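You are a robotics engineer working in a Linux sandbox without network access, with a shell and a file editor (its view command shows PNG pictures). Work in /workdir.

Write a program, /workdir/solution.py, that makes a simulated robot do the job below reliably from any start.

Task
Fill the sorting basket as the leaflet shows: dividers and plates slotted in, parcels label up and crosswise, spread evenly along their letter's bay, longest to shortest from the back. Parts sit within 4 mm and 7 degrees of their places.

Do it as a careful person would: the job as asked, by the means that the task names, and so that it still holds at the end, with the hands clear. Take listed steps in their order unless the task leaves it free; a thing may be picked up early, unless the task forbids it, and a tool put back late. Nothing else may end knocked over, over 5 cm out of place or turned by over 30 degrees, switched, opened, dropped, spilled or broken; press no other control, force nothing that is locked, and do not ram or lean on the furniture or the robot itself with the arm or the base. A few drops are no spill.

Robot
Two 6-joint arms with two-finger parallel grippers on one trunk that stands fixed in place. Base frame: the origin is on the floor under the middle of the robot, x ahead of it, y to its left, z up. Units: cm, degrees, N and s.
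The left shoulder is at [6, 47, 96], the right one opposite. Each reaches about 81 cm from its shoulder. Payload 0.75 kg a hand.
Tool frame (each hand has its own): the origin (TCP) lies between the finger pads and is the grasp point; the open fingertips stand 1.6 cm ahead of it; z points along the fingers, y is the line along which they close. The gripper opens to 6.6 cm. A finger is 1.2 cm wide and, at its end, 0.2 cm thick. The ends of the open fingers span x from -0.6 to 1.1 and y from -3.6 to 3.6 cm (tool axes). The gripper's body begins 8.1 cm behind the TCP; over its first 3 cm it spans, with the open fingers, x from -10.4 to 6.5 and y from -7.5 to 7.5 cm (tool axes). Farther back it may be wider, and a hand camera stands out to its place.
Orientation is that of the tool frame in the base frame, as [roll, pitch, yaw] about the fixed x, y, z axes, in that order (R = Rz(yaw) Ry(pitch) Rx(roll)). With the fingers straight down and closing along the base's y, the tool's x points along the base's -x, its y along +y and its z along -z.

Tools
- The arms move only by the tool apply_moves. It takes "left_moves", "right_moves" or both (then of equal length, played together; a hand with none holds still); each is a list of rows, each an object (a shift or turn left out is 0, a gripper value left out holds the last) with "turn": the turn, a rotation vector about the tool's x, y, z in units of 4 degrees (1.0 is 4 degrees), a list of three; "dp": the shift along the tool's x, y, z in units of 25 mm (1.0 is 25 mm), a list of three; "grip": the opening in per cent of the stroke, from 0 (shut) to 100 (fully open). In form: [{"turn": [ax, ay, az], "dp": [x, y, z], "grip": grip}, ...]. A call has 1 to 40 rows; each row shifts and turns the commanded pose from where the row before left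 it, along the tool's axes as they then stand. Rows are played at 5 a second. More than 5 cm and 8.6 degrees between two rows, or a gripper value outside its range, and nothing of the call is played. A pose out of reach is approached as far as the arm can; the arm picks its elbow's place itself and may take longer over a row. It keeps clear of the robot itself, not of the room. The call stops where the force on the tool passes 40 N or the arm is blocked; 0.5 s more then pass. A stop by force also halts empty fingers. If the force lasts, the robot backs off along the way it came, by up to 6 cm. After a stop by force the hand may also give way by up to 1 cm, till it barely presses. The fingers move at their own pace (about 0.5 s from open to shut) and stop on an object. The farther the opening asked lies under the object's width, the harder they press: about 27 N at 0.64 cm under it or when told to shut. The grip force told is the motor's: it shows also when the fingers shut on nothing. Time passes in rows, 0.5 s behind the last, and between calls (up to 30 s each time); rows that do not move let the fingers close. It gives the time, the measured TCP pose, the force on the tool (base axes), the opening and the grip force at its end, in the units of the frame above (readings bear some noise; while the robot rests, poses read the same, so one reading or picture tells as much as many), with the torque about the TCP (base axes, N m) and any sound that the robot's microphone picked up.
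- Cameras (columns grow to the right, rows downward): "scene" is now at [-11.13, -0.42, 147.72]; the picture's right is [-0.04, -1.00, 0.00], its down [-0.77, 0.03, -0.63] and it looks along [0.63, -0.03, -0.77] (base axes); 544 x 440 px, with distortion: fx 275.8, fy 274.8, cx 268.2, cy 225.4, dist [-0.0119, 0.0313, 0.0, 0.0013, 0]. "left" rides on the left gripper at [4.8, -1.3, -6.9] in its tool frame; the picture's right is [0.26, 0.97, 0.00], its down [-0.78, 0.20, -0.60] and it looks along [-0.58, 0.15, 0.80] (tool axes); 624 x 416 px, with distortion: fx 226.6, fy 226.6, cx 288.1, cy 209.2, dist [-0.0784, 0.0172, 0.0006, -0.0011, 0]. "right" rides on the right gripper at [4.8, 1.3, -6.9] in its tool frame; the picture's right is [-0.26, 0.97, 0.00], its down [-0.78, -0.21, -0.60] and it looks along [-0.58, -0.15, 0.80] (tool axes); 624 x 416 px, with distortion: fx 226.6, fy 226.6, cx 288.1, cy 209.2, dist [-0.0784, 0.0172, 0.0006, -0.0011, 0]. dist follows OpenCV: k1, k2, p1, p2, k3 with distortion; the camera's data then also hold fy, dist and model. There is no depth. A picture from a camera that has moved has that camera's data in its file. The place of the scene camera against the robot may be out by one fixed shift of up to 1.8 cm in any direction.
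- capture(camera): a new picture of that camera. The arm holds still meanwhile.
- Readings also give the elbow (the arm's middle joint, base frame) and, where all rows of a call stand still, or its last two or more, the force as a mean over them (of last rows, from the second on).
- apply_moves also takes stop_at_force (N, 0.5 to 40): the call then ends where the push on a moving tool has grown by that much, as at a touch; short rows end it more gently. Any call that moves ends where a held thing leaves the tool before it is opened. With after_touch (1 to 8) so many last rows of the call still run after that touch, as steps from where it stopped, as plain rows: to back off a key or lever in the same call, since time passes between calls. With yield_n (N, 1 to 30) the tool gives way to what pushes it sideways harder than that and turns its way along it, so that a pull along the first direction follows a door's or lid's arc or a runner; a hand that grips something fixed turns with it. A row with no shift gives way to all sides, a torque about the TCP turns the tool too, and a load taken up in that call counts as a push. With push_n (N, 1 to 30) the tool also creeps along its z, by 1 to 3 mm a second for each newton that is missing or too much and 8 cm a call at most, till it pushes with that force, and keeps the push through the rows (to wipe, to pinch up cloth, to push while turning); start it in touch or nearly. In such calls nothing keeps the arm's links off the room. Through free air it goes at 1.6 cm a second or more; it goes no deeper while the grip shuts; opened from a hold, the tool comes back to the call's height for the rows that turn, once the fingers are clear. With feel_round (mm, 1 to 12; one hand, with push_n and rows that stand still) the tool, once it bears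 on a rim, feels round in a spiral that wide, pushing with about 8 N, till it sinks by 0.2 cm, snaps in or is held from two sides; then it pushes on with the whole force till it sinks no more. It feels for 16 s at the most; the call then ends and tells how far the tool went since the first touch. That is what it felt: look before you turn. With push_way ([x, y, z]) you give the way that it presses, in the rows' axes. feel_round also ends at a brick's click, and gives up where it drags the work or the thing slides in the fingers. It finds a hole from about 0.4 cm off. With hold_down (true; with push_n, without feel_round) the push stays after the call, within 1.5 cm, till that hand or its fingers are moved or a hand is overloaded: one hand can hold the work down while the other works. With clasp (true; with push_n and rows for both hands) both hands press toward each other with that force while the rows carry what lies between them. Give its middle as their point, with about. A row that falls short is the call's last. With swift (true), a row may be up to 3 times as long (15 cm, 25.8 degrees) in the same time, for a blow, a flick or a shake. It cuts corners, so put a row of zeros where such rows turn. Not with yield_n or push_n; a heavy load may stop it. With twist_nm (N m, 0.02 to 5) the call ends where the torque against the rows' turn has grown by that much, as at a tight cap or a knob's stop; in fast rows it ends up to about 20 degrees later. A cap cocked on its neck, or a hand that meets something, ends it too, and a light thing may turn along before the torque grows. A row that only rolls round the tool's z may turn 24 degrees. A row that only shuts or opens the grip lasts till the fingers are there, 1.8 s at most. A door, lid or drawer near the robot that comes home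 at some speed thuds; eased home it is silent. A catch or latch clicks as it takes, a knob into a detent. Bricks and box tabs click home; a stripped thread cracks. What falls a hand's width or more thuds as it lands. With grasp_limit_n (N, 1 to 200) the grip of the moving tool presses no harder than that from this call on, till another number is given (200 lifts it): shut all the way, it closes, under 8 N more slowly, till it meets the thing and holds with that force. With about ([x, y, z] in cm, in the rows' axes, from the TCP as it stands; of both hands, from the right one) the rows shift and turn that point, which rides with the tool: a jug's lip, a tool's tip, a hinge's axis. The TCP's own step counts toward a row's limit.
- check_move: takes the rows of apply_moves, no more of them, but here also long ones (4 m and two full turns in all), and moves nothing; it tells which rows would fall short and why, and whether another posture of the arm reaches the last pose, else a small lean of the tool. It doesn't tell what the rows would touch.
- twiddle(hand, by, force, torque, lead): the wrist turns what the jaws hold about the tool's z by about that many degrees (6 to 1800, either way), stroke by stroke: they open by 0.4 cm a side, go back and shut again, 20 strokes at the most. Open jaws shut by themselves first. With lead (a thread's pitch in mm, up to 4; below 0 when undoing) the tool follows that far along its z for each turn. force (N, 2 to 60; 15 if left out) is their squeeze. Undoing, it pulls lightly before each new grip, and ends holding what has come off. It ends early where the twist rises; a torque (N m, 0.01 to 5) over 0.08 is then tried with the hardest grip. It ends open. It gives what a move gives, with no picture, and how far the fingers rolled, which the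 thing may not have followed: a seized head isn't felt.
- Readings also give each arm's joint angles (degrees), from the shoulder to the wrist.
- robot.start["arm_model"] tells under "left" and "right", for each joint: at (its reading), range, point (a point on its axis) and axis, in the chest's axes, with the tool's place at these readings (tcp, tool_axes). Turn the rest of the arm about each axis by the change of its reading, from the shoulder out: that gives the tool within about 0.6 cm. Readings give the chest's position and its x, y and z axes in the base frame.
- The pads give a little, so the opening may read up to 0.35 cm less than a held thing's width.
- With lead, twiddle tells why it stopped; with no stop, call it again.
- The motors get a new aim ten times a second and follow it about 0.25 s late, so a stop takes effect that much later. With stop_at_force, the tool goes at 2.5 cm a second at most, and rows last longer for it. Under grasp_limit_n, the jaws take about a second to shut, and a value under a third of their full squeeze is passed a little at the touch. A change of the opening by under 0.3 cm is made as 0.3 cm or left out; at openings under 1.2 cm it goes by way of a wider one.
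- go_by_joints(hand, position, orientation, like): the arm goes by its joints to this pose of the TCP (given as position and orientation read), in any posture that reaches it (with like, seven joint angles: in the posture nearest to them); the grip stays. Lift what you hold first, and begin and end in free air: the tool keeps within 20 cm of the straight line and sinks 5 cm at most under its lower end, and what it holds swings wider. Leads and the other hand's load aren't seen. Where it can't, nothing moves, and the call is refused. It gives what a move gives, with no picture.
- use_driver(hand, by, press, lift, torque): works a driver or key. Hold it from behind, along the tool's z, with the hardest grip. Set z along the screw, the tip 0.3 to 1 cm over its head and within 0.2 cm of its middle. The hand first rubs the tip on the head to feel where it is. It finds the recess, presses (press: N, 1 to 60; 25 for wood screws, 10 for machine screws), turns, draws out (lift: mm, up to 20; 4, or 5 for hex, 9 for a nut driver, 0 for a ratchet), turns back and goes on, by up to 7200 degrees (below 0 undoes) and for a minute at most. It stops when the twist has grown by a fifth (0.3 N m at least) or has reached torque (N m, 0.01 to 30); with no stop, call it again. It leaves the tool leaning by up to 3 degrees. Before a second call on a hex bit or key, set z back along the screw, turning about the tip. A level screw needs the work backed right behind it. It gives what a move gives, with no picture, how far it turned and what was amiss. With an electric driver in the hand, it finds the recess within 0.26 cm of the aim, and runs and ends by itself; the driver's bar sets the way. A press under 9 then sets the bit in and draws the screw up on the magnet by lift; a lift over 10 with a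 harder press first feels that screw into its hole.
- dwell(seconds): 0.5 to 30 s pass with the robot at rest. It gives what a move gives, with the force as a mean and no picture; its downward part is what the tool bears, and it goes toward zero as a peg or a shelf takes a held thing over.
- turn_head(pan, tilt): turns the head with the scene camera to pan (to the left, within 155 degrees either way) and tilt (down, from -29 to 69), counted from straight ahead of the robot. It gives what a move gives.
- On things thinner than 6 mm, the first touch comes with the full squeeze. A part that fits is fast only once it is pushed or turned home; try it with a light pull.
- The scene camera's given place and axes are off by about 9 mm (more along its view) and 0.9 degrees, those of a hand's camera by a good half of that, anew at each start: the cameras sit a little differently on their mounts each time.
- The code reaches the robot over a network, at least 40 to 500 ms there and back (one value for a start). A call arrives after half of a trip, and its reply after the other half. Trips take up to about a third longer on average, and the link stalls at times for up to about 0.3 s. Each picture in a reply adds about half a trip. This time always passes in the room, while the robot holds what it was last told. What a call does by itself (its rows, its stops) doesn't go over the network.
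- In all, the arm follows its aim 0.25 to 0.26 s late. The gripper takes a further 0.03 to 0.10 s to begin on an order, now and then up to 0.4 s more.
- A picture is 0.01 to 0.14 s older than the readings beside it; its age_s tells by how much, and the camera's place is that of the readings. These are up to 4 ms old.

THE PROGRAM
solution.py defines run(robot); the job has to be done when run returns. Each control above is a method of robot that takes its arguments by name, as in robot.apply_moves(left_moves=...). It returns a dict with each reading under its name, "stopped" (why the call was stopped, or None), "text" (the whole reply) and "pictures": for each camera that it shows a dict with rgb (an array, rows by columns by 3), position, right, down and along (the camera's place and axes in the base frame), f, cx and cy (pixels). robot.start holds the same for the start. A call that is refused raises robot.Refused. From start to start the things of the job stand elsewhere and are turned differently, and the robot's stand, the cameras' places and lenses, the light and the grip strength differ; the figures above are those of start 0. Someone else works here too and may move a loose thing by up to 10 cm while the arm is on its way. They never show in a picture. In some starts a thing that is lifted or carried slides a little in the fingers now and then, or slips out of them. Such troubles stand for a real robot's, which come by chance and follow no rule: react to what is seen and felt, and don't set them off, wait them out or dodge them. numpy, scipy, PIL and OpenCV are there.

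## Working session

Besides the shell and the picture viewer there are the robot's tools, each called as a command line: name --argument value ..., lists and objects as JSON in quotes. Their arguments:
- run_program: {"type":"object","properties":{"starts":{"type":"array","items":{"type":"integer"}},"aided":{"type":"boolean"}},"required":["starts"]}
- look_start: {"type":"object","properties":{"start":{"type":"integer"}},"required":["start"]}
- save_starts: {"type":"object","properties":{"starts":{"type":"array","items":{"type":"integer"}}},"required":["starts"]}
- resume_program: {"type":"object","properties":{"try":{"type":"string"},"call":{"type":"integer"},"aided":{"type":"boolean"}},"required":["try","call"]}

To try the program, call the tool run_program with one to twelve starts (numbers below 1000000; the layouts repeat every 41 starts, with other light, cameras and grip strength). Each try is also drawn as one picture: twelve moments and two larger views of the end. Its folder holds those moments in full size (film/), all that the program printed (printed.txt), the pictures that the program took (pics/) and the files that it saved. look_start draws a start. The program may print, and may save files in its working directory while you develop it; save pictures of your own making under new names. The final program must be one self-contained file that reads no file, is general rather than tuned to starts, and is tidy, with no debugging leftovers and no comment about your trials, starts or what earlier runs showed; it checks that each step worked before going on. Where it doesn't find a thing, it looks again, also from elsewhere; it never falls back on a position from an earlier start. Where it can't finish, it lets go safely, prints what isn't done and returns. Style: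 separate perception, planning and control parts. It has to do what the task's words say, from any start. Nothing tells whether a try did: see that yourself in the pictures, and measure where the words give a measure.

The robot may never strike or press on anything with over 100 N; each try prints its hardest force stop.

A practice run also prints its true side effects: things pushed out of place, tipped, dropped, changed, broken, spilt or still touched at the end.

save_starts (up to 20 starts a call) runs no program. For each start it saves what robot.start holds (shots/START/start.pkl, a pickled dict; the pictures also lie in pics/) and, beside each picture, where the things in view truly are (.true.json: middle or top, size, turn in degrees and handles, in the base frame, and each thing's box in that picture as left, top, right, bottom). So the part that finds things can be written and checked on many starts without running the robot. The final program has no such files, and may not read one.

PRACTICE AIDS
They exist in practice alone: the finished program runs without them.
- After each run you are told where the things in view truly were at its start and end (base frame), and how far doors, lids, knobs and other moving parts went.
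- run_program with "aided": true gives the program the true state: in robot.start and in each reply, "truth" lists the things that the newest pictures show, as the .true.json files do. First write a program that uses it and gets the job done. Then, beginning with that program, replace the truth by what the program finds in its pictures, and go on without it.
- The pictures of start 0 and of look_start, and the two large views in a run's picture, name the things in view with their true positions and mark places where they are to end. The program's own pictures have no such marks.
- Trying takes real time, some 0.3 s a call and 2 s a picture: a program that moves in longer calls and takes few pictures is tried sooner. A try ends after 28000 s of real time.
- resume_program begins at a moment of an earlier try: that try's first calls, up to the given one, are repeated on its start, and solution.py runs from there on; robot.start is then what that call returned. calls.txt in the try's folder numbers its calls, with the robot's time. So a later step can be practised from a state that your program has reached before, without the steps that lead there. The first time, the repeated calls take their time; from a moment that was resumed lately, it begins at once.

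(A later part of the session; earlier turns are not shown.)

```bash
cd /workdir && cat src/50_routes.py src/52_grips.py
```

```text
# ======================================================================================================================
# Planning: obstacles, routes and viewpoints
# ======================================================================================================================

class Obstacles(Relief):
    """Tells how far points are from touching anything. It knows the greatest height within each of its margins."""

    MARGINS = np.array([0.0, 0.25, 0.5, 0.75, 1.0, 1.5, 2.25, 3.0], np.float32)
    GROUND_GRACE = 0.4  # the hand may come this much nearer to the ground than to other things

    def __init__(self, world, without=None):
        super().__init__(world, without, self.GROUND_GRACE)
        self.heights = np.stack([self._widened(margin) for margin in self.MARGINS], axis=-1)
        self.airborne = []  # functions that give the distance of points from something in the air

    def _widened(self, margin):
        steps = np.arange(-margin, margin + 0.01, self.CELL)
        return cv2.dilate(self.heights, (np.hypot(*np.meshgrid(steps, steps)) < margin + 0.05).astype(np.uint8))

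    def clearance(self, points):
        """The least clearance of each set of points."""
        gaps = points[..., 2:].astype(np.float32) - self.at(points)
        least = np.minimum(gaps.min(axis=-2), self.MARGINS).max(axis=-1)
        return np.min([least] + [distance(points).min(axis=-1) for distance in self.airborne], axis=0)


def plan_route(obstacles, hand, start, goal, points, margin=2.9):
    """Joint angles that take these points of the tool frame from the start to the goal, over all obstacles."""
    ends = obstacles.clearance(apply(tool_pose(hand, np.array([start, goal])), points))
    best, best_lack = None, np.inf
    raisings = [np.array([0, -by, bend * by, 0, -(bend - 1) * by, 0]) for by in (5, 10, 17, 26) for bend in (0, 0.6)]
    choices = itertools.product([np.zeros(6)] + raisings, repeat=2)
    for first, last in sorted(choices, key=lambda pair: -pair[0][1] - pair[1][1]):
        corners = np.array([start, *np.clip([start + first, goal + last], JOINT_LOW - 4, JOINT_HIGH + 4), goal])
        along = np.r_[0, np.cumsum(np.linalg.norm(np.diff(corners, axis=0) * JOINT_LEVER, axis=1) + 1e-6)]
        stations = np.linspace(0, along[-1], int(along[-1] / 1.2) + 2)
        path = np.column_stack([np.interp(stations, along, column) for column in corners.T])
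        wanted = np.minimum(ends[0] + 0.25 * (stations - 2).clip(0), ends[1] + 0.25 * (stations[::-1] - 2).clip(0))
        clearance = obstacles.clearance(apply(tool_pose(hand, path), points))
        lack = (np.minimum(wanted, margin) - clearance).max() + 10 * (clearance.min() < min(0.2, *ends))
        if lack < best_lack:
            best, best_lack = corners[1:], lack
        if lack < 0.3:
            break
    if best_lack > 2.0:
        raise Trouble(f"no free route for the {hand} arm")
    return best


@dataclass
class Viewpoints:
    joints: np.ndarray
    tilt: np.ndarray
    distance: np.ndarray
    sight: np.ndarray  # the direction from the camera to what it looks at


def find_viewpoints(obstacles, hand, mount, target, distances, points, lowest=0.0):
    """Postures from which the hand's camera has a free look at a target, past its own fingers."""
    tilt, azimuth, roll, distance = grid((0, 13, 26, 39, 52), range(0, 360, 30), range(0, 360, 30), distances)
    sights = shift(*target) @ turn("z", azimuth) @ turn("y", 180 - tilt) @ turn("z", roll) @ shift(z=-distance)
    tools = sights @ inverse(shift(*mount[:3, 3]) @ turn("y", -14) @ turn("x", -5 * SIDE[hand]))
    joints = solve_joints(hand, tools)
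    usable = np.nonzero((joint_room(joints) > 4) & ((tilt > 0) | (azimuth == 0)))[0]
    room = apply(tools[usable], points)
    rays = target - np.linspace(2.5, 20, 24)[:, None] * sights[usable, None, :3, 2]
    usable = usable[(obstacles.clearance(room) > 2.2) & (room[..., 2].min(axis=1, initial=np.inf) > lowest)
                    & (obstacles.clearance(rays) > 0.2)]
    return Viewpoints(joints[usable], tilt[usable], distance[usable], sights[usable, :3, 2])


def travel(joints, start):
    return np.linalg.norm((joints - start) * JOINT_LEVER, axis=-1)


# ======================================================================================================================
# Planning: grips, handovers and the way of a part to its place
# ======================================================================================================================

PAD = np.array([0.15, 0.0, 0.9])  # where the fingers press, in the tool frame
LEAST_CLEARANCE = 0.24


@dataclass
class Grips:
    """Ways to hold a part: the tool's poses in the part's frame, and what each costs."""
    poses: np.ndarray
    widths: np.ndarray
    costs: np.ndarray

    def __getitem__(self, index):
        return Grips(self.poses[index], self.widths[index], self.costs[index])

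    def charged(self, costs):
        return Grips(self.poses, self.widths, self.costs + costs)

    def possible(self, most=None):
        """The numbers of the cheapest grips that can be used."""
        return np.argsort(self.costs)[:np.isfinite(self.costs).sum()][:most]


@functools.cache
def grips_of(part):
    """All the grips that hold a part by two opposite faces."""
    length, width, height = part.size
    if part.kind == "parcel":
        along = [x for x in (0, 0.7, -0.7, 1.4, -1.4, 2.1, -2.1) if abs(x) < length / 2 - 0.8]
        levels = [z for z in (0, 0.4, -0.4) if abs(z) < height / 2 - 0.45]
        spots = [(1, (x, 0, z), 0.35 * abs(x) + 0.3 * abs(z)) for x in along for z in levels]
        spots += [(2, (x, 0, 0), 1.0 + 0.35 * abs(x)) for x in along]
        spots += [(0, (0, 0, z), 0.5 + 0.3 * abs(z)) for z in levels if length < FULL_OPENING - 1]
    elif part.kind == "divider":
        spots = [(1, (x, 0, 1.9), 0.03 * x * x) for x in (0, 2, -2, 4, -4, 6, -6, 8, -8)]
    else:
        spots = [(1, (0, 0, z), 0.0) for z in (1.3,)] + [(0, (0, 0, z), 1.0) for z in (1.5, 0.3)]
    closing = {0: turn("z", 90), 1: np.eye(4), 2: turn("x", 90)}
    angle, roll = grid(range(0, 360, 10), (0, 180))
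    turns = turn("y", angle) @ turn("z", roll) @ shift(*-PAD)
    grips = Grips(np.concatenate([shift(*spot) @ closing[axis] @ turns for axis, spot, _ in spots]),
                  np.repeat([part.size[axis] for axis, _, _ in spots], len(turns)),
                  np.repeat([cost for _, _, cost in spots], len(turns)))
    body = apply(grips.poses, np.vstack(list(BODY_POINTS.values())))
    return grips[box_distance(body, -part.size / 2, part.size / 2).min(axis=1) > 0.8]


def held_points(part, grip):
    """Points on the edges of a held part, in the tool frame."""
    return apply(inverse(grip), box_edges(-part.size / 2, part.size / 2, 0.9))


@dataclass
class Reach:
    """How a hand takes a part from a resting pose, or leaves it there."""
    hand: str
    pose: np.ndarray
    grip: np.ndarray
    width: float
    tool: np.ndarray
    opening: float
    lift: float


def way_up(hand, part, tool, lift, loaded):
    """Tool poses that lead up from a grip: a part goes straight up, and empty fingers first draw back."""
    rise = np.linspace(0, lift, 7)
    straight = {"parcel": 2.0, "plate": 4.0, "divider": 8.0}[part.kind] if loaded else 3.0
    poses = np.repeat(tool[..., None, :, :], len(rise), axis=-3)
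    inward = unit((SHOULDER[hand] - poses[..., :3, 3]) * [1, 1, 0])
    back = np.minimum(rise, 0.0 if loaded else 3.0)[:, None]
    poses[..., :3, 3] += ((rise[:, None] - back) * [0, 0, 1] - back * poses[..., :3, 2]
                          + 0.14 * (rise - straight).clip(0)[:, None] * inward)
    return poses


class Access:
    """The cheapest way for a hand to use each grip on a part at one resting pose.

    Where the hand has no room to stand square to a parcel, it tips the parcel over one of its lower edges.
    """

    def __init__(self, obstacles, hand, part, pose, grips, tipping_cost=0.12):
        self.obstacles, self.hand, self.part, self.pose, self.grips = obstacles, hand, part, pose, grips
        self.height = abs(pose[2, :3]) @ part.size
        ring = pose[:3, 3] + np.column_stack(grid((-4, 0, 4), (-4, 0, 4), (0,)))
        top = obstacles.at(np.vstack([ring, apply(pose, box_corners(part.size / 2))]))[:, -1].max()
        self.lift = np.clip(top + 2.0 - (pose[2, 3] - self.height / 2), 6.0, 13.0)
        self.costs = np.full(len(grips.costs), np.inf)
        self.tools, self.openings = pose @ grips.poses, grips.widths.copy()
        usable = (abs(self.tools[:, 2, 1]) < 0.35) & (self.tools[:, 2, 2] < -0.25) & np.isfinite(grips.costs)
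        tips = (0, 7, -7, 13, -13, 19, -19, 25, -25) if part.kind == "parcel" else (0,)
        for tip, (gap, gap_cost) in itertools.product(tips, ((1.0, 0.0), (0.45, 0.8))):
            least = tipping_cost * abs(tip) + gap_cost
            self._improve(np.nonzero(usable & (self.costs > least + 0.3))[0], tip, gap, least)

    def _tipped(self, index, tip):
        tools = self.pose @ self.grips.poses[index]
        toward = np.degrees(np.arctan2(tools[:, 1, 1], tools[:, 0, 1]))
        edge = (shift(*self.pose[:3, 3]) @ turn("z", toward)
                @ shift(np.sign(tip) * (self.grips.widths[index] / 2 - 0.35), 0, 0.35 - self.height / 2))
        return edge @ turn("y", tip) @ inverse(edge) @ tools

    def _improve(self, index, tip, gap, least):
        tools, widths = self._tipped(index, tip), self.grips.widths[index]
        openings = np.minimum(widths + 2 * max(gap, 0.3 + 0.8 * self.height * abs(np.sin(np.radians(tip)))), FULL_OPENING)
        empty, loaded = (way_up(self.hand, self.part, tools, self.lift, loaded) for loaded in (False, True))
        joints = solve_joints(self.hand, np.concatenate([empty, loaded], axis=1))
        lean = np.degrees(np.arccos(np.clip(-(self.pose @ self.grips.poses[index])[:, 2, 2], -1, 1)))
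        costs = least + 0.02 * lean + joint_cost(joints)
        good = np.nonzero(costs < self.costs[index])[0]
        good = good[self.obstacles.clearance(apply(tools[good], gripper_points(self.hand, openings[good])))
                    > LEAST_CLEARANCE]
        if not len(good):
            return
        carried = gripper_points(self.hand, widths[good])
        if self.part.kind == "parcel":
            carried = np.concatenate([carried, held_points(self.part, self.grips.poses[index[good]])], axis=1)
        clearance = np.minimum(
            self.obstacles.clearance(apply(empty[good], gripper_points(self.hand, openings[good])[:, None])).min(axis=1),
            self.obstacles.clearance(apply(loaded[good, 1:], carried[:, None])).min(axis=1))
        costs[good] += np.where(clearance > LEAST_CLEARANCE, 5.0 * (1.0 - clearance).clip(0) ** 2, np.inf)
        good = good[costs[good] < self.costs[index[good]]]
        self.costs[index[good]], self.tools[index[good]] = costs[good], tools[good]
        self.openings[index[good]] = openings[good]

    def charged(self):
        return self.grips.charged(self.costs)

    def reach(self, number):
        return Reach(self.hand, self.pose, self.grips.poses[number], self.grips.widths[number], self.tools[number],
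                     self.openings[number], self.lift)


def joint_cost(joints):
    """What it costs to go through these postures: more near the ends of the ranges, and infinite beyond them."""
    room = joint_room(joints).min(axis=-1)
    smooth = np.nan_to_num(abs(np.diff(joints, axis=-2)).max(axis=(-1, -2))) < 60
    return np.where((room > 0) & smooth, 1.5 * (1 - room / 14).clip(0) ** 2, np.inf)


@dataclass
class Handover:
    """How the other hand takes a held part over in the air."""
    hand: str  # the hand that takes it
    pose: np.ndarray  # of the part
    grip: np.ndarray
    width: float


HANDOVER_GAP, HANDOVER_BACK = 0.7, 7.0


def hands_apart(giver, given, taken):
    """How far apart two hands stay while one closes in on a part and the other lets go of it."""
    distance = np.inf
    for hand, mine, theirs in ((giver, given, taken), (other(giver), taken, given)):
        points = gripper_points(other(hand), np.minimum(theirs.widths + HANDOVER_GAP, FULL_OPENING))[:, ::2]
        for back in (0.0, 2.5):
            near = apply(inverse(mine.poses) @ theirs.poses @ shift(z=-back), points)
            widths = mine.widths[:, None]
            distance = np.minimum(distance, gripper_distance(hand, near, widths, widths + 2 * HANDOVER_GAP).min(axis=1))
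    return distance


def meeting_pose(obstacles, world, part, giver, given, taken):
    """A pose of the part over the basket at which both hands reach their grips, with its cost."""
    x, y, z, yaw, pitch, roll = grid((-7, 0), (-6, 0, 6), (101, 107), range(0, 360, 30), (-60, -30, 0, 30, 60),
                                     range(0, 360, 30))
    poses = shift(min(world.basket[0, 3], 44) + x, y, z) @ turn("z", yaw) @ turn("y", pitch) @ turn("x", roll)
    tools = {giver: poses @ given, other(giver): poses @ taken}
    ways = {hand: tools[hand][:, None] @ shift(z=[0, -HANDOVER_BACK]) for hand in HANDS}
    joints = {hand: solve_joints(hand, ways[hand]) for hand in HANDS}
    costs = 0.04 * (z - 101) + 0.01 * abs(y) + sum(joint_cost(joints[hand]) for hand in HANDS)
    for hand in HANDS:
        costs = costs + 0.004 * np.nan_to_num(abs(joints[hand][:, 0, [3, 5]]).sum(axis=1))
        costs[tools[hand][:, 1, 2] * SIDE[hand] > -0.35] = np.inf
    for best in np.argsort(costs)[:min(np.isfinite(costs).sum(), 60)]:
        points = [apply(ways[hand][best], gripper_points(hand, FULL_OPENING)).reshape(-1, 3) for hand in HANDS]
        if obstacles.clearance(np.vstack(points + [apply(poses[best], box_corners(part.size / 2))])) > 2.9:
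            return poses[best], costs[best]
    return None, np.inf


@dataclass
class Plan:
    cost: float = np.inf
    number: int = 0  # of the grip that it begins with
    step: object = None  # what to do next with the part in the hand: a Reach or a Handover


class Planner:
    """Finds how a part gets to its place: at once, through the other hand, or by way of a rest and a new grip."""

    HANDOVER_COST, REST_COST = 5.0, 6.0

    def __init__(self, world, part, target):
        self.world, self.part, self.target = world, part, target
        self.obstacles = Obstacles(world, without=part)
        self.grips = grips_of(part)
        self.arrival = functools.cache(lambda hand: self._access(hand, target, self.grips))

    def _access(self, hand, pose, grips, **options):
        return Access(self.obstacles, hand, self.part, pose, grips, **options)

    def _leave(self, hand, held, pose, extra=0.0):
        access = self._access(hand, pose, held)
        costs = access.charged().costs + extra
        best = np.argmin(costs)
        return Plan(costs[best], best, access.reach(best))

    def _pass(self, hand, held, wanted, extra=0.0):
        """The best handover from one of the held grips to one of the wanted ones."""
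        first, second = grid(held.possible(250), wanted.possible(250))
        given, taken = held.poses[first], wanted.poses[second]
        apart = np.linalg.norm(apply(given, [PAD]) - apply(taken, [PAD]), axis=-1)[:, 0]
        crossed = abs((given[:, :3, 1] * taken[:, :3, 1]).sum(axis=1)) < 0.5
        wrists = np.linalg.norm(apply(given, [(0, 0, -10)]) - apply(taken, [(0, 0, -10)]), axis=-1)[:, 0]
        costs = np.where((crossed | (apart > 1.6)) & (wrists > 14), held.costs[first] + wanted.costs[second], np.inf)
        order = np.argsort(costs)[:np.isfinite(costs).sum()][:4000]
        plan, tried = Plan(), 0
        for batch in np.array_split(order, len(order) // 300 + 1):
            if not len(batch) or costs[batch[0]] + self.HANDOVER_COST + extra + 1.0 > plan.cost:
                break
            room = hands_apart(hand, held[first[batch]], wanted[second[batch]])
            totals = np.where(room > 0.45, costs[batch] + 4.0 * (1.3 - room).clip(0) ** 2, np.inf)
            for k in np.argsort(totals)[:min(np.isfinite(totals).sum(), 3)]:
                total, pair = totals[k] + self.HANDOVER_COST + extra, batch[k]
                if total + 1.0 < plan.cost and tried < 12:
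                    tried += 1
                    pose, cost = meeting_pose(self.obstacles, self.world, self.part, hand, given[pair], taken[pair])
                    if total + cost < plan.cost:
                        step = Handover(other(hand), pose, taken[pair], wanted.widths[second[pair]])
                        plan = Plan(total + cost, first[pair], step)
        return plan

    def _rest_poses(self, hand):
        """Free places for the part that this hand may well reach, the roomiest and nearest first."""
        world, part = self.world, self.part
        if part.kind != "parcel":
            others = [world.target(p) for p in PARTS if p.kind == part.kind and p is not part]
            return [pose for pose in others if all(difference(pose, taken)[0] > 2 for taken in world.poses.values())]
        frames = [world.basket @ shift(x, y) for x in (-4, 0, 4) for y in BAY_Y.values()]
        frames += [world.board @ shift(x, y) for x in range(-12, 13, 3) for y in range(-39, 40, 3) if abs(y) > 25]
        poses = (np.array(frames)[:, None] @ flat_pose(0, 0, part.size[2] / 2, np.arange(0, 360, 90))).reshape(-1, 4, 4)
        outline = box_edges(-part.size / 2 - [0.5, 1.5, 0], part.size / 2 + [0.5, 1.5, 0], 0.6)
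        points = apply(poses, outline[outline[:, 2] < 0.01 - part.size[2] / 2])
        free = (self.obstacles.at(points) < points[..., 2:] + 0.1).all(axis=1) * Obstacles.MARGINS
        costs = 0.05 * abs(np.linalg.norm(poses[:, :3, 3] - SHOULDER[hand], axis=1) - 45) - 0.5 * free.max(axis=1)
        costs = np.where((free.max(axis=1) > 0) & np.array([difference(p, self.target)[0] > 1 for p in poses]), costs, np.inf)
        return list(poses[np.argsort(costs)[:np.isfinite(costs).sum()]])

    def _onward(self, hand, pose):
        """What it costs this hand to bring the part from a rest to its place."""
        arrival = self.arrival(hand).charged()
        return self._access(hand, pose, arrival[arrival.possible(60)]).charged().costs.min(initial=np.inf)

    def _by_rest(self, hand, held):
        plan = Plan()
        for finisher in HANDS:
            if not len(self.arrival(finisher).charged().possible()):
                continue
            rests = self._rest_poses(finisher)
            near = [pose for pose in rests if np.linalg.norm(pose[:3, 3] - SHOULDER[hand]) < 72]
            for pose in near[:24]:
                option = self._leave(hand, held[held.possible(150)], pose, self.REST_COST)
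                if option.cost < plan.cost:
                    option.cost += self._onward(finisher, pose)
                    option.number = held.possible(150)[option.number]
                    plan = min(plan, option, key=lambda p: p.cost)
            if finisher != hand and not np.isfinite(plan.cost):
                for pose in rests[:6]:
                    extra = self.REST_COST + self._onward(finisher, pose)
                    if extra + self.HANDOVER_COST + 3.0 < plan.cost:
                        wanted = self._access(finisher, pose, self.grips).charged()
                        plan = min(plan, self._pass(hand, held, wanted, extra), key=lambda p: p.cost)
        return plan

    def _best(self, holds):
        """The best of the hands that can hold the part, with its plan. Simple ways are tried first."""
        ways = ((0.0, lambda hand, held: self._leave(hand, held, self.target)),
                (self.HANDOVER_COST + 5.0, lambda hand, held: self._pass(hand, held, self.arrival(other(hand)).charged())),
                (self.REST_COST + 12.0, self._by_rest))
        best_hand, best = None, Plan()
        for (worth_it, way), (hand, held) in itertools.product(ways, holds.items()):
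            if len(held.possible()) and best.cost > worth_it + held.costs.min():
                plan = way(hand, held)
                if plan.cost < best.cost:
                    best_hand, best = hand, plan
        if best_hand is None:
            raise Trouble(f"no way to bring the {self.part.name} to its place")
        return best_hand, best

    def from_rest(self, pose, hands=HANDS):
        """How to take the part up."""
        picks = {hand: self._access(hand, pose, self.grips, tipping_cost=0.25) for hand in hands}
        hand, self.plan = self._best({hand: access.charged() for hand, access in picks.items()})
        return picks[hand].reach(self.plan.number)

    def from_hand(self, hand, grip, width):
        """What to do with the part that a hand holds."""
        self.plan = self._best({hand: Grips(grip[None], np.array([width]), np.zeros(1))})[1]
        return self.plan.step
```

```bash
cd /workdir && cat src/60_arm.py src/62_rig.py src/64_handling.py
```

```text
# ======================================================================================================================
# Control: one arm
# ======================================================================================================================

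class Slack:
    """Learns how far each joint rests from its command: it sags under weight and trails by its friction."""

    # For each joint: a constant part, a part for each kg cm of weight, the trail, and the trail for each kg cm.
    TYPICAL = np.array([(0, 0, 0.12, 0), (0, 0.0095, 0.1, 0.006), (0, 0.009, 0.4, 0), (0, 0.04, 0.2, 0),
                        (0, 0.03, 0.2, 0), (0, 0, 0.2, 0)])
    SPREAD = np.array([(0.05, 0, 0.1, 0), (0.2, 0.002, 0.2, 0.002), (0.2, 0.004, 0.2, 0.002), (0.1, 0.02, 0.1, 0.01),
                       (0.15, 0.02, 0.1, 0.01), (0.05, 0, 0.1, 0)])
    SCATTER = np.array([0.13, 0.2, 0.3, 0.2, 0.22, 0.22])

    def __init__(self, hand):
        self.hand = hand
        self.weights = self.TYPICAL.copy()
        self.doubt = np.array([np.diag(row ** 2) for row in self.SPREAD])

    def _terms(self, joints, direction):
        moment = gravity_moments(self.hand, joints)
        return np.stack([np.ones_like(moment), moment, -direction + 0 * moment, -direction * abs(moment)], axis=-1)

    def predict(self, joints, direction=0.0):
        """Reading minus command, for joints that move in these directions; 0 stands for a joint that stays."""
        return (self._terms(joints, direction) * self.weights).sum(axis=-1)

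    def learn(self, joints, direction, seen):
        for joint, terms in enumerate(self._terms(joints, direction)):
            if direction[joint]:
                self.doubt[joint, 0, 0] += 0.02 ** 2
                spread = self.doubt[joint] @ terms
                gain = spread / (terms @ spread + self.SCATTER[joint] ** 2)
                self.weights[joint] += gain * np.clip(seen[joint] - terms @ self.weights[joint], -0.8, 0.8)
                self.doubt[joint] -= np.outer(gain, spread)


class Arm:
    """Moves one arm to true tool poses, making up for its errors, sag and friction."""

    def __init__(self, robot, hand, calibration):
        self.robot, self.hand, self.calibration = robot, hand, calibration
        self.slack = Slack(hand)
        self._read(robot.start)
        self.command = self.reading - self.slack.predict(self.reading)

    def _read(self, reply):
        self.reading = solve_joints(self.hand, read_tool(reply, self.hand), np.inf)
        self.opening = reply[self.hand + "_width"]
        self.reply = reply

    @property
    def model(self):
        return self.calibration.models[self.hand]

    @property
    def joints(self):
        return self.model.joints(self.reading)

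    @property
    def tool(self):
        return self.model.tool(self.reading)

    def _send(self, commands, **options):
        """Plays joint commands as rows. Tells whether they ran to their end."""
        poses = tool_pose(self.hand, np.vstack([self.command, commands]))
        rows = []
        for a, b in zip(poses, poses[1:]):
            stops = [a, *blend(a, b, 4.9, 8.5)]
            for step in (to_vector(inverse(c) @ d) for c, d in zip(stops, stops[1:])):
                rows.append({"dp": (step[:3] / 2.5).tolist(), "turn": (step[3:] / 4).tolist()})
        for first in range(0, len(rows), 40):
            self._read(self.robot.apply_moves(**{self.hand + "_moves": rows[first:first + 40]}, **options))
            if self.reply["stopped"]:
                self.command = self.reading - self.slack.predict(self.reading)
                return False
        self.command = commands[-1]
        return True

    def follow(self, path, speed=4.0, free=True, **options):
        """Runs along a path of true joint angles at up to this many cm a row. In free air it learns its slack."""
        start = self.reading
        path = np.vstack([start, self.model.reading(np.atleast_2d(path))])
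        reach = np.r_[0, np.cumsum(np.linalg.norm(np.diff(path, axis=0) * JOINT_LEVER, axis=1) + 1e-9)]
        easing = [speed / 2] if reach[-1] > speed else []
        steps = easing + [speed] * int(np.ceil(max(reach[-1] / speed - 1, 0))) + easing + [speed / 4]
        stations = np.cumsum(steps) / sum(steps) * reach[-1]
        aims = np.column_stack([np.interp(stations, reach, column) for column in path.T])
        direction, reached, directions = np.zeros(6), start, []
        for aim in aims:
            moves = (abs(aim - reached) > 0.1) | ((aim - reached) * direction > 0)
            direction, reached = np.where(moves, np.sign(aim - reached), direction), np.where(moves, aim, reached)
            directions.append(direction)
        if not self._send(aims - self.slack.predict(aims, np.array(directions)), **options):
            return False
        if free:
            last_stretch = aims[-1] - np.vstack([start, aims])[-4:][0]
            self.slack.learn(self.reading, direction * (last_stretch * direction > 0.7), self.reading - self.command)
        return True

    def line(self, goal, speed=2.0, **options):
        """Moves the tool straight to a pose."""
        path = solve_joints(self.hand, blend(self.tool, goal))
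        if np.isnan(path).any():
            raise Trouble(f"the {self.hand} arm cannot reach there")
        return self.follow(path, speed, **options)

    def settle(self, goal, tolerance, point=(0, 0, 0), tries=8):
        """Corrects the pose until a point of the tool is within the tolerances (x, y, z and the turns about them).

        Every command lands with some scatter, so only the joints that are worth it are moved.
        """
        def error(reading):
            tool = self.model.tool(reading)
            place = apply(goal, [point])[0] - apply(tool, [point])[0]
            return np.r_[place, to_vector(goal @ inverse(tool))[3:]] / tolerance

        choices = [np.array(choice, bool) for choice in itertools.product((0, 1), repeat=6)][1:]
        for _ in range(tries):
            wrong = error(self.reading)
            if max(np.hypot(*wrong[:2]), *abs(wrong[2:])) < 1:
                return True
            effect = np.column_stack([(wrong - error(self.reading + 0.1 * axis)) / 0.1 for axis in np.eye(6)])
            scatter = ((effect * Slack.SCATTER) ** 2).sum(axis=0)
            steps = np.zeros((len(choices), 6))
            for step, choice in zip(steps, choices):
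                part = effect[:, choice]
                step[choice] = np.linalg.solve(part.T @ part + 0.1 * np.eye(choice.sum()), part.T @ wrong)
            step = steps[np.argmin(((steps @ effect.T - wrong) ** 2).sum(axis=1) + 0.5 * (steps != 0) @ scatter)]
            before, direction = self.reading, np.sign(step)
            if not self._send([before + step - self.slack.predict(before, direction)]):
                break
            self.slack.learn(self.reading, direction, self.reading - self.command)
        return False

    def grip(self, opening, limit=200.0):
        """Opens or shuts the fingers, pressing with no more than the limit."""
        row = {"grip": float(np.clip(100 * opening / FULL_OPENING, 0, 100))}
        self._read(self.robot.apply_moves(**{self.hand + "_moves": [row]}, grasp_limit_n=limit))


# ======================================================================================================================
# Control: both arms and their cameras in the known world
# ======================================================================================================================

@dataclass
class Held:
    part: Part
    grip: np.ndarray  # the tool's pose in the part's frame
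    width: float


class Rig:
    """Takes the hands and their cameras where they are wanted, one at a time, with the other arm out of the way."""

    PARKING = {hand: solve_joints(hand, shift(31, 46 * SIDE[hand], 108) @ turn("y", 180)) for hand in HANDS}

    def __init__(self, robot):
        self.robot = robot
        self.calibration = Calibration(robot.start)
        self.arms = {hand: Arm(robot, hand, self.calibration) for hand in HANDS}
        self.held = dict.fromkeys(HANDS)
        self.world = None

    def points(self, hand):
        """Points on the gripper and on what it holds, in the tool frame."""
        points, held = gripper_points(hand, self.arms[hand].opening), self.held[hand]
        return np.vstack([points, held_points(held.part, held.grip)]) if held else points

    def obstacles(self, hand):
        obstacles, rival = Obstacles(self.world), other(hand)
        arm, held = self.arms[rival], self.held[rival]
        if not self.parked(rival):
            to_tool = inverse(arm.tool)
            obstacles.airborne.append(lambda p: gripper_distance(rival, apply(to_tool, p), arm.opening, arm.opening))
            if held:
                half = held.part.size / 2
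                obstacles.airborne.append(lambda p: box_distance(apply(held.grip @ to_tool, p), -half, half))
        return obstacles

    def parked(self, hand):
        return travel(self.arms[hand].joints, self.PARKING[hand]) < 9

    def route(self, hand, joints, speed=4.0):
        arm = self.arms[hand]
        if not arm.follow(plan_route(self.obstacles(hand), hand, arm.joints, joints, self.points(hand)), speed):
            raise Trouble(f"the {hand} arm was stopped on its way")

    def park(self, hand):
        if not self.parked(hand):
            self.route(hand, self.PARKING[hand])

    def go(self, hand, joints):
        self.park(other(hand))
        self.route(hand, joints, speed=3.0 if self.held[hand] else 4.5)

    def open(self, hand, opening=FULL_OPENING):
        if abs(self.arms[hand].opening - opening) > 0.2:
            self.arms[hand].grip(opening)

    def picture(self, hand):
        picture = self.robot.capture(camera=hand)["pictures"][hand]
        return self.calibration.correct(View(picture, hand, self.arms[hand].opening))

    def overview(self):
        return View(self.robot.capture(camera="scene")["pictures"]["scene"])

    def viewpoints(self, hand, target, distances, lowest=0.0):
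        self.park(other(hand))
        return find_viewpoints(Obstacles(self.world), hand, self.arms[hand].model.mount, np.asarray(target, float),
                               distances, self.points(hand), lowest)

    def look_from(self, hand, viewpoints, costs):
        """Takes a picture from the cheapest viewpoint that the arm can get to."""
        costs = costs + 0.02 * travel(viewpoints.joints, self.arms[hand].joints)
        for best in np.argsort(costs)[:4]:
            try:
                self.go(hand, viewpoints.joints[best])
            except Trouble:
                continue
            return self.picture(hand)
        raise Trouble(f"no viewpoint for the {hand} hand")

    def take_in(self, view, doubt):
        """Uses the holes of the basket's floor in a view to refine the calibration and the basket's pose."""
        sighting = sight_floor(view, self.world.basket, doubt)
        basket = self.calibration.add(sighting) if sighting and sighting.lead > 4 else None
        if basket is not None:
            self.world.move_basket(basket)
            self.calibration.correct(view)
        return basket is not None

    def study_floor(self, hand, count, doubt, lowest=0.0):
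        """Looks at the basket's floor from postures that differ from the earlier ones. Tells how many looks were good."""
        tried = [s.view.joints for s, _ in self.calibration.sightings if s.view.hand == hand]
        good = 0
        for attempt in range(2 * count + 2):
            spot = ((0, 0), (3, 5), (3, -5), (-2, 4), (-2, -4))[attempt % 5]
            options = self.viewpoints(hand, (self.world.basket @ shift(*spot))[:3, 3], (22, 26, 30, 35), lowest)
            novelty = np.min([np.linalg.norm((options.joints - joints) * [2, 1.5, 1, 1, 1, 0.5], axis=1)
                              for joints in tried] + [np.full(len(options.joints), 90.0)], axis=0)
            view = self.look_from(hand, options, 0.3 * options.distance + 0.002 * options.tilt ** 2 - 0.1 * novelty)
            tried.append(view.joints)
            good += self.take_in(view, doubt if good < 3 else 1.5)
            if good == count:
                break
        return good

    def calibrate(self):
        """Finds the basket, and learns from its floor where the hands and their cameras truly are."""
        view = View(self.robot.start["pictures"]["scene"])
        for pan, tilt in ((0, 50), (15, 45), (-15, 45), (0, 60), (None, None)):
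            basket = spot_basket(view)
            if basket is not None:
                break
            if pan is None:
                raise Trouble("the basket is not to be seen")
            self.robot.turn_head(pan=pan, tilt=tilt)
            view = self.overview()
        self.world = World(basket)
        self.calibration.new_basket_place(basket)
        for hand in sorted(HANDS, key=lambda hand: -self.arms[hand].tool[2, 3]):
            self.park(hand)
        for hand in HANDS:
            self.open(hand)
            if self.study_floor(hand, 7, doubt=5.0, lowest=BASKET_FLOOR + 18) < 4:
                raise Trouble(f"the {hand} hand's camera does not make out the basket's floor")
        for hand in 2 * HANDS:
            basket = self.calibration.add_fingers(hand)
            if basket is not None:
                self.world.basket = basket
        self.world.home = self.world.basket

    def _rim_grip(self, goal):
        """The hand, and its pose in the basket frame, that best pinches the front rim here and at the goal."""
        lean, roll = grid(range(-40, 41, 10), (90, -90))
        grips = shift(*RIM_PINCH) @ turn("x", 180 + lean) @ turn("z", roll) @ shift(*-PAD)
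        tools = np.array([self.world.basket, goal]) @ grips[:, None]
        tools = np.concatenate([tools @ shift(z=-6), tools], axis=1)
        costs = {hand: joint_cost(solve_joints(hand, tools)) + 0.03 * abs(lean) for hand in HANDS}
        hand = min(HANDS, key=lambda hand: costs[hand].min())
        if not np.isfinite(costs[hand].min()):
            raise Trouble("the basket's rim is out of reach")
        return hand, grips[np.argmin(costs[hand])]

    def slide_basket(self, goal):
        """Pinches the basket's front rim and slides it to the goal."""
        hand, grip = self._rim_grip(goal)
        arm, tool = self.arms[hand], self.world.basket @ grip
        self.open(hand, 4.5)
        self.go(hand, solve_joints(hand, tool @ shift(z=-6)))
        arm.line(tool)
        arm.settle(tool, (0.15, 0.15, 0.15, 2, 2, 1))
        grip = inverse(self.world.basket) @ arm.tool
        arm.grip(0)
        arm.line(goal @ grip, speed=1.0, free=False)
        arm.settle(goal @ grip, (0.15, 0.15, 0.3, 2, 2, 0.5))
        self.world.move_basket(goal)
        self.calibration.new_basket_place(goal)
        arm.grip(4.5)
        arm.line(arm.tool @ shift(z=-6))
        self.open(hand)
        return hand


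# ======================================================================================================================
# Control: taking, passing, placing and inserting parts
# ======================================================================================================================

SQUEEZE = {"parcel": 15.0, "plate": 200.0, "divider": 200.0}


def centred(grip):
    """The grip after the fingers have squared the part up and pushed it to their middle."""
    axis = np.argmax(abs(grip[:3, 1]))
    closing = np.eye(3)[axis] * np.sign(grip[axis, 1])
    rotation = Rotation.from_rotvec(np.cross(grip[:3, 1], closing)).as_matrix() @ grip[:3, :3]
    return make_pose(rotation, apply(grip, [PAD])[0] * (closing == 0) - rotation @ PAD)


class Handler:
    """Carries out the steps of a plan, and checks each."""

    def __init__(self, rig, eyes):
        self.rig, self.eyes, self.world = rig, eyes, rig.world

    def _along(self, hand, poses, speed, **options):
        joints = solve_joints(hand, poses)
        joints = joints[~np.isnan(joints).any(axis=1)]
        if not len(joints) or not self.rig.arms[hand].follow(joints, speed, **options):
            raise Trouble(f"the {hand} arm did not get through")

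    def holds(self, hand):
        held = self.rig.held[hand]
        return held is not None and -0.6 < self.rig.arms[hand].opening - held.width < 0.6 and self.rig.arms[hand].opening > 0.1

    def _shut_on(self, hand, held):
        arm = self.rig.arms[hand]
        arm.grip(0, SQUEEZE[held.part.kind])
        self.rig.held[hand] = held
        LOG('  shut', hand, held.width, arm.opening, arm.reply[hand + '_grip_force'])
        if not self.holds(hand):
            self.rig.held[hand] = None
        return self.holds(hand)

    def _withdraw(self, part, reach):
        arm = self.rig.arms[reach.hand]
        self.rig.held[reach.hand] = None
        arm.grip(reach.opening)
        self._along(reach.hand, way_up(reach.hand, part, arm.tool, reach.lift, loaded=False)[1:], 2.0)

    def pick(self, part, reach):
        """Takes a part up. Tells whether it did; where the part lies elsewhere than planned, it only notes that."""
        hand, arm = reach.hand, self.rig.arms[reach.hand]
        self.rig.open(hand)
        self.rig.go(hand, solve_joints(hand, way_up(hand, part, reach.tool, reach.lift, loaded=False)[-1]))
        pose = self.eyes.confirm(part, hand)
        shifted, turned = difference(pose, reach.pose)
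        if shifted > 0.5 or turned > 6:
            return False
        tool = pose @ inverse(reach.pose) @ reach.tool
        way = way_up(hand, part, tool, reach.lift, loaded=False)
        self.rig.open(hand, reach.opening)
        self._along(hand, way[-2:2:-1], 2.5)
        arm.settle(way[3], (0.25, 0.25, 0.4, 2, 2, 2), tries=3)
        self._along(hand, way[2::-1], 1.5)
        arm.settle(tool, (0.2, 0.2, 0.15, 1.5, 1.5, 1.0), tries=3)
        LOG('  at pick', to_vector(inverse(tool) @ arm.tool))
        if not self._shut_on(hand, Held(part, centred(reach.grip @ inverse(tool) @ arm.tool), reach.width)):
            self._withdraw(part, reach)
            raise Trouble(f"the fingers missed the {part.name}")
        del self.world.poses[part]
        self.rig.picture(hand)
        self._along(hand, way_up(hand, part, arm.tool, reach.lift, loaded=True)[1:], 1.5)
        self.eyes.check_grip(hand)
        return True

    def put(self, reach):
        """Sets the held part down, or slots it in."""
        hand, arm, held = reach.hand, self.rig.arms[reach.hand], self.rig.held[reach.hand]
        part = held.part
        self.rig.go(hand, solve_joints(hand, way_up(hand, part, reach.tool, reach.lift, loaded=True)[-1]))
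        before = self.world.basket
        self.eyes.check_grip(hand)
        pose = self.world.basket @ inverse(before) @ reach.pose if self.world.in_basket(reach.pose) else reach.pose
        tool = pose @ inverse(reach.pose) @ reach.tool @ inverse(reach.grip) @ held.grip
        way = way_up(hand, part, tool, reach.lift, loaded=True)
        middle = inverse(held.grip)[:3, 3]
        entry = {"parcel": 0.0, "plate": POCKET_TOP - POCKET_FLOOR, "divider": RIB_TOP}[part.kind]
        above = shift(z=entry + 0.8) @ tool
        self._along(hand, np.array([*way[way[:, 2, 3] > above[2, 3] + 1][-2::-1], above]), 2.0)
        if part.kind == "parcel":
            arm.settle(above, (0.2, 0.2, 0.3, 2, 2, 2), middle, tries=3)
            self.eyes.check_grip(hand)
            self._along(hand, [shift(z=0.12) @ tool][0][None], 1.0)
            arm.settle(shift(z=0.12) @ tool, (0.1, 0.1, 0.12, 2, 2, 1.5), middle)
        else:
            self._insert(hand, tool, entry)
        LOG('  at put', to_vector(tool @ inverse(held.grip) @ inverse(arm.tool @ inverse(held.grip)))[3:], (arm.tool @ inverse(held.grip) - tool @ inverse(held.grip))[:3, 3])
        self.eyes.check_grip(hand)
        self.world.poses[part] = pose
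        self._withdraw(part, reach)

    def _insert(self, hand, tool, entry):
        arm, held = self.rig.arms[hand], self.rig.held[hand]
        foot = (inverse(held.grip) @ shift(z=-held.part.size[2] / 2))[:3, 3]
        for attempt in range(6):
            above = shift(z=entry + 0.5) @ tool
            if attempt:
                self._along(hand, above[None], 1.0)
            arm.settle(above, (0.08, 0.08, 0.2, 0.8, 0.8, 0.3), foot)
            LOG('  above', (apply(arm.tool, [foot]) - apply(above, [foot]))[0], to_vector(arm.tool @ inverse(above))[3:], arm.reply[hand + '_wrist_force'])
            if not attempt:
                self.eyes.check_grip(hand)
            inside = shift(z=entry - 0.9) @ tool
            arm.line(inside, 0.7, free=False)
            LOG('  tried', (apply(arm.tool, [foot]) - apply(inside, [foot]))[0], to_vector(arm.tool @ inverse(inside))[3:], arm.reply[hand + '_wrist_force'])
            if apply(arm.tool, [foot])[0, 2] < apply(inside, [foot])[0, 2] + 0.4:
                break
        else:
            raise Trouble(f"the {held.part.name} does not go in")
        for z in (0.3, -0.2, -0.7):
            arm.line(shift(z=z) @ tool, 1.0, free=False)
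            LOG('  down', z, (apply(arm.tool, [foot]) - apply(tool, [foot]))[0], arm.reply[hand + '_wrist_force'])

    def hand_over(self, giver, step):
        rig, taker, held = self.rig, step.hand, self.rig.held[giver]
        arm = rig.arms[taker]
        rig.go(giver, solve_joints(giver, step.pose @ held.grip))
        rig.open(taker)
        pose = rig.arms[giver].tool @ inverse(held.grip)
        rig.route(taker, solve_joints(taker, pose @ step.grip @ shift(z=-HANDOVER_BACK)))
        self.eyes.check_offer(giver)
        tool = pose @ step.grip
        rig.open(taker, min(step.width + 2 * HANDOVER_GAP, FULL_OPENING))
        arm.line(tool @ shift(z=-3.0), 2.0)
        arm.settle(tool @ shift(z=-3.0), (0.2, 0.2, 0.2, 2, 2, 2), tries=3)
        arm.line(tool, 1.2)
        arm.settle(tool, (0.15, 0.15, 0.15, 2, 2, 2), tries=3)
        LOG('  at handover', to_vector(inverse(tool) @ arm.tool))
        taken = self._shut_on(taker, Held(held.part, centred(inverse(pose) @ arm.tool), step.width))
        leaver, width = (giver, held.width) if taken else (taker, step.width)
        rig.held[leaver] = None
        rig.arms[leaver].grip(width + 2 * HANDOVER_GAP)
        rig.arms[leaver].line(rig.arms[leaver].tool @ shift(z=-HANDOVER_BACK), 2.0)
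        self.eyes.check_offer(other(leaver))
        rig.park(leaver)
        if not taken:
            raise Trouble(f"the {taker} hand missed the {held.part.name}")
```

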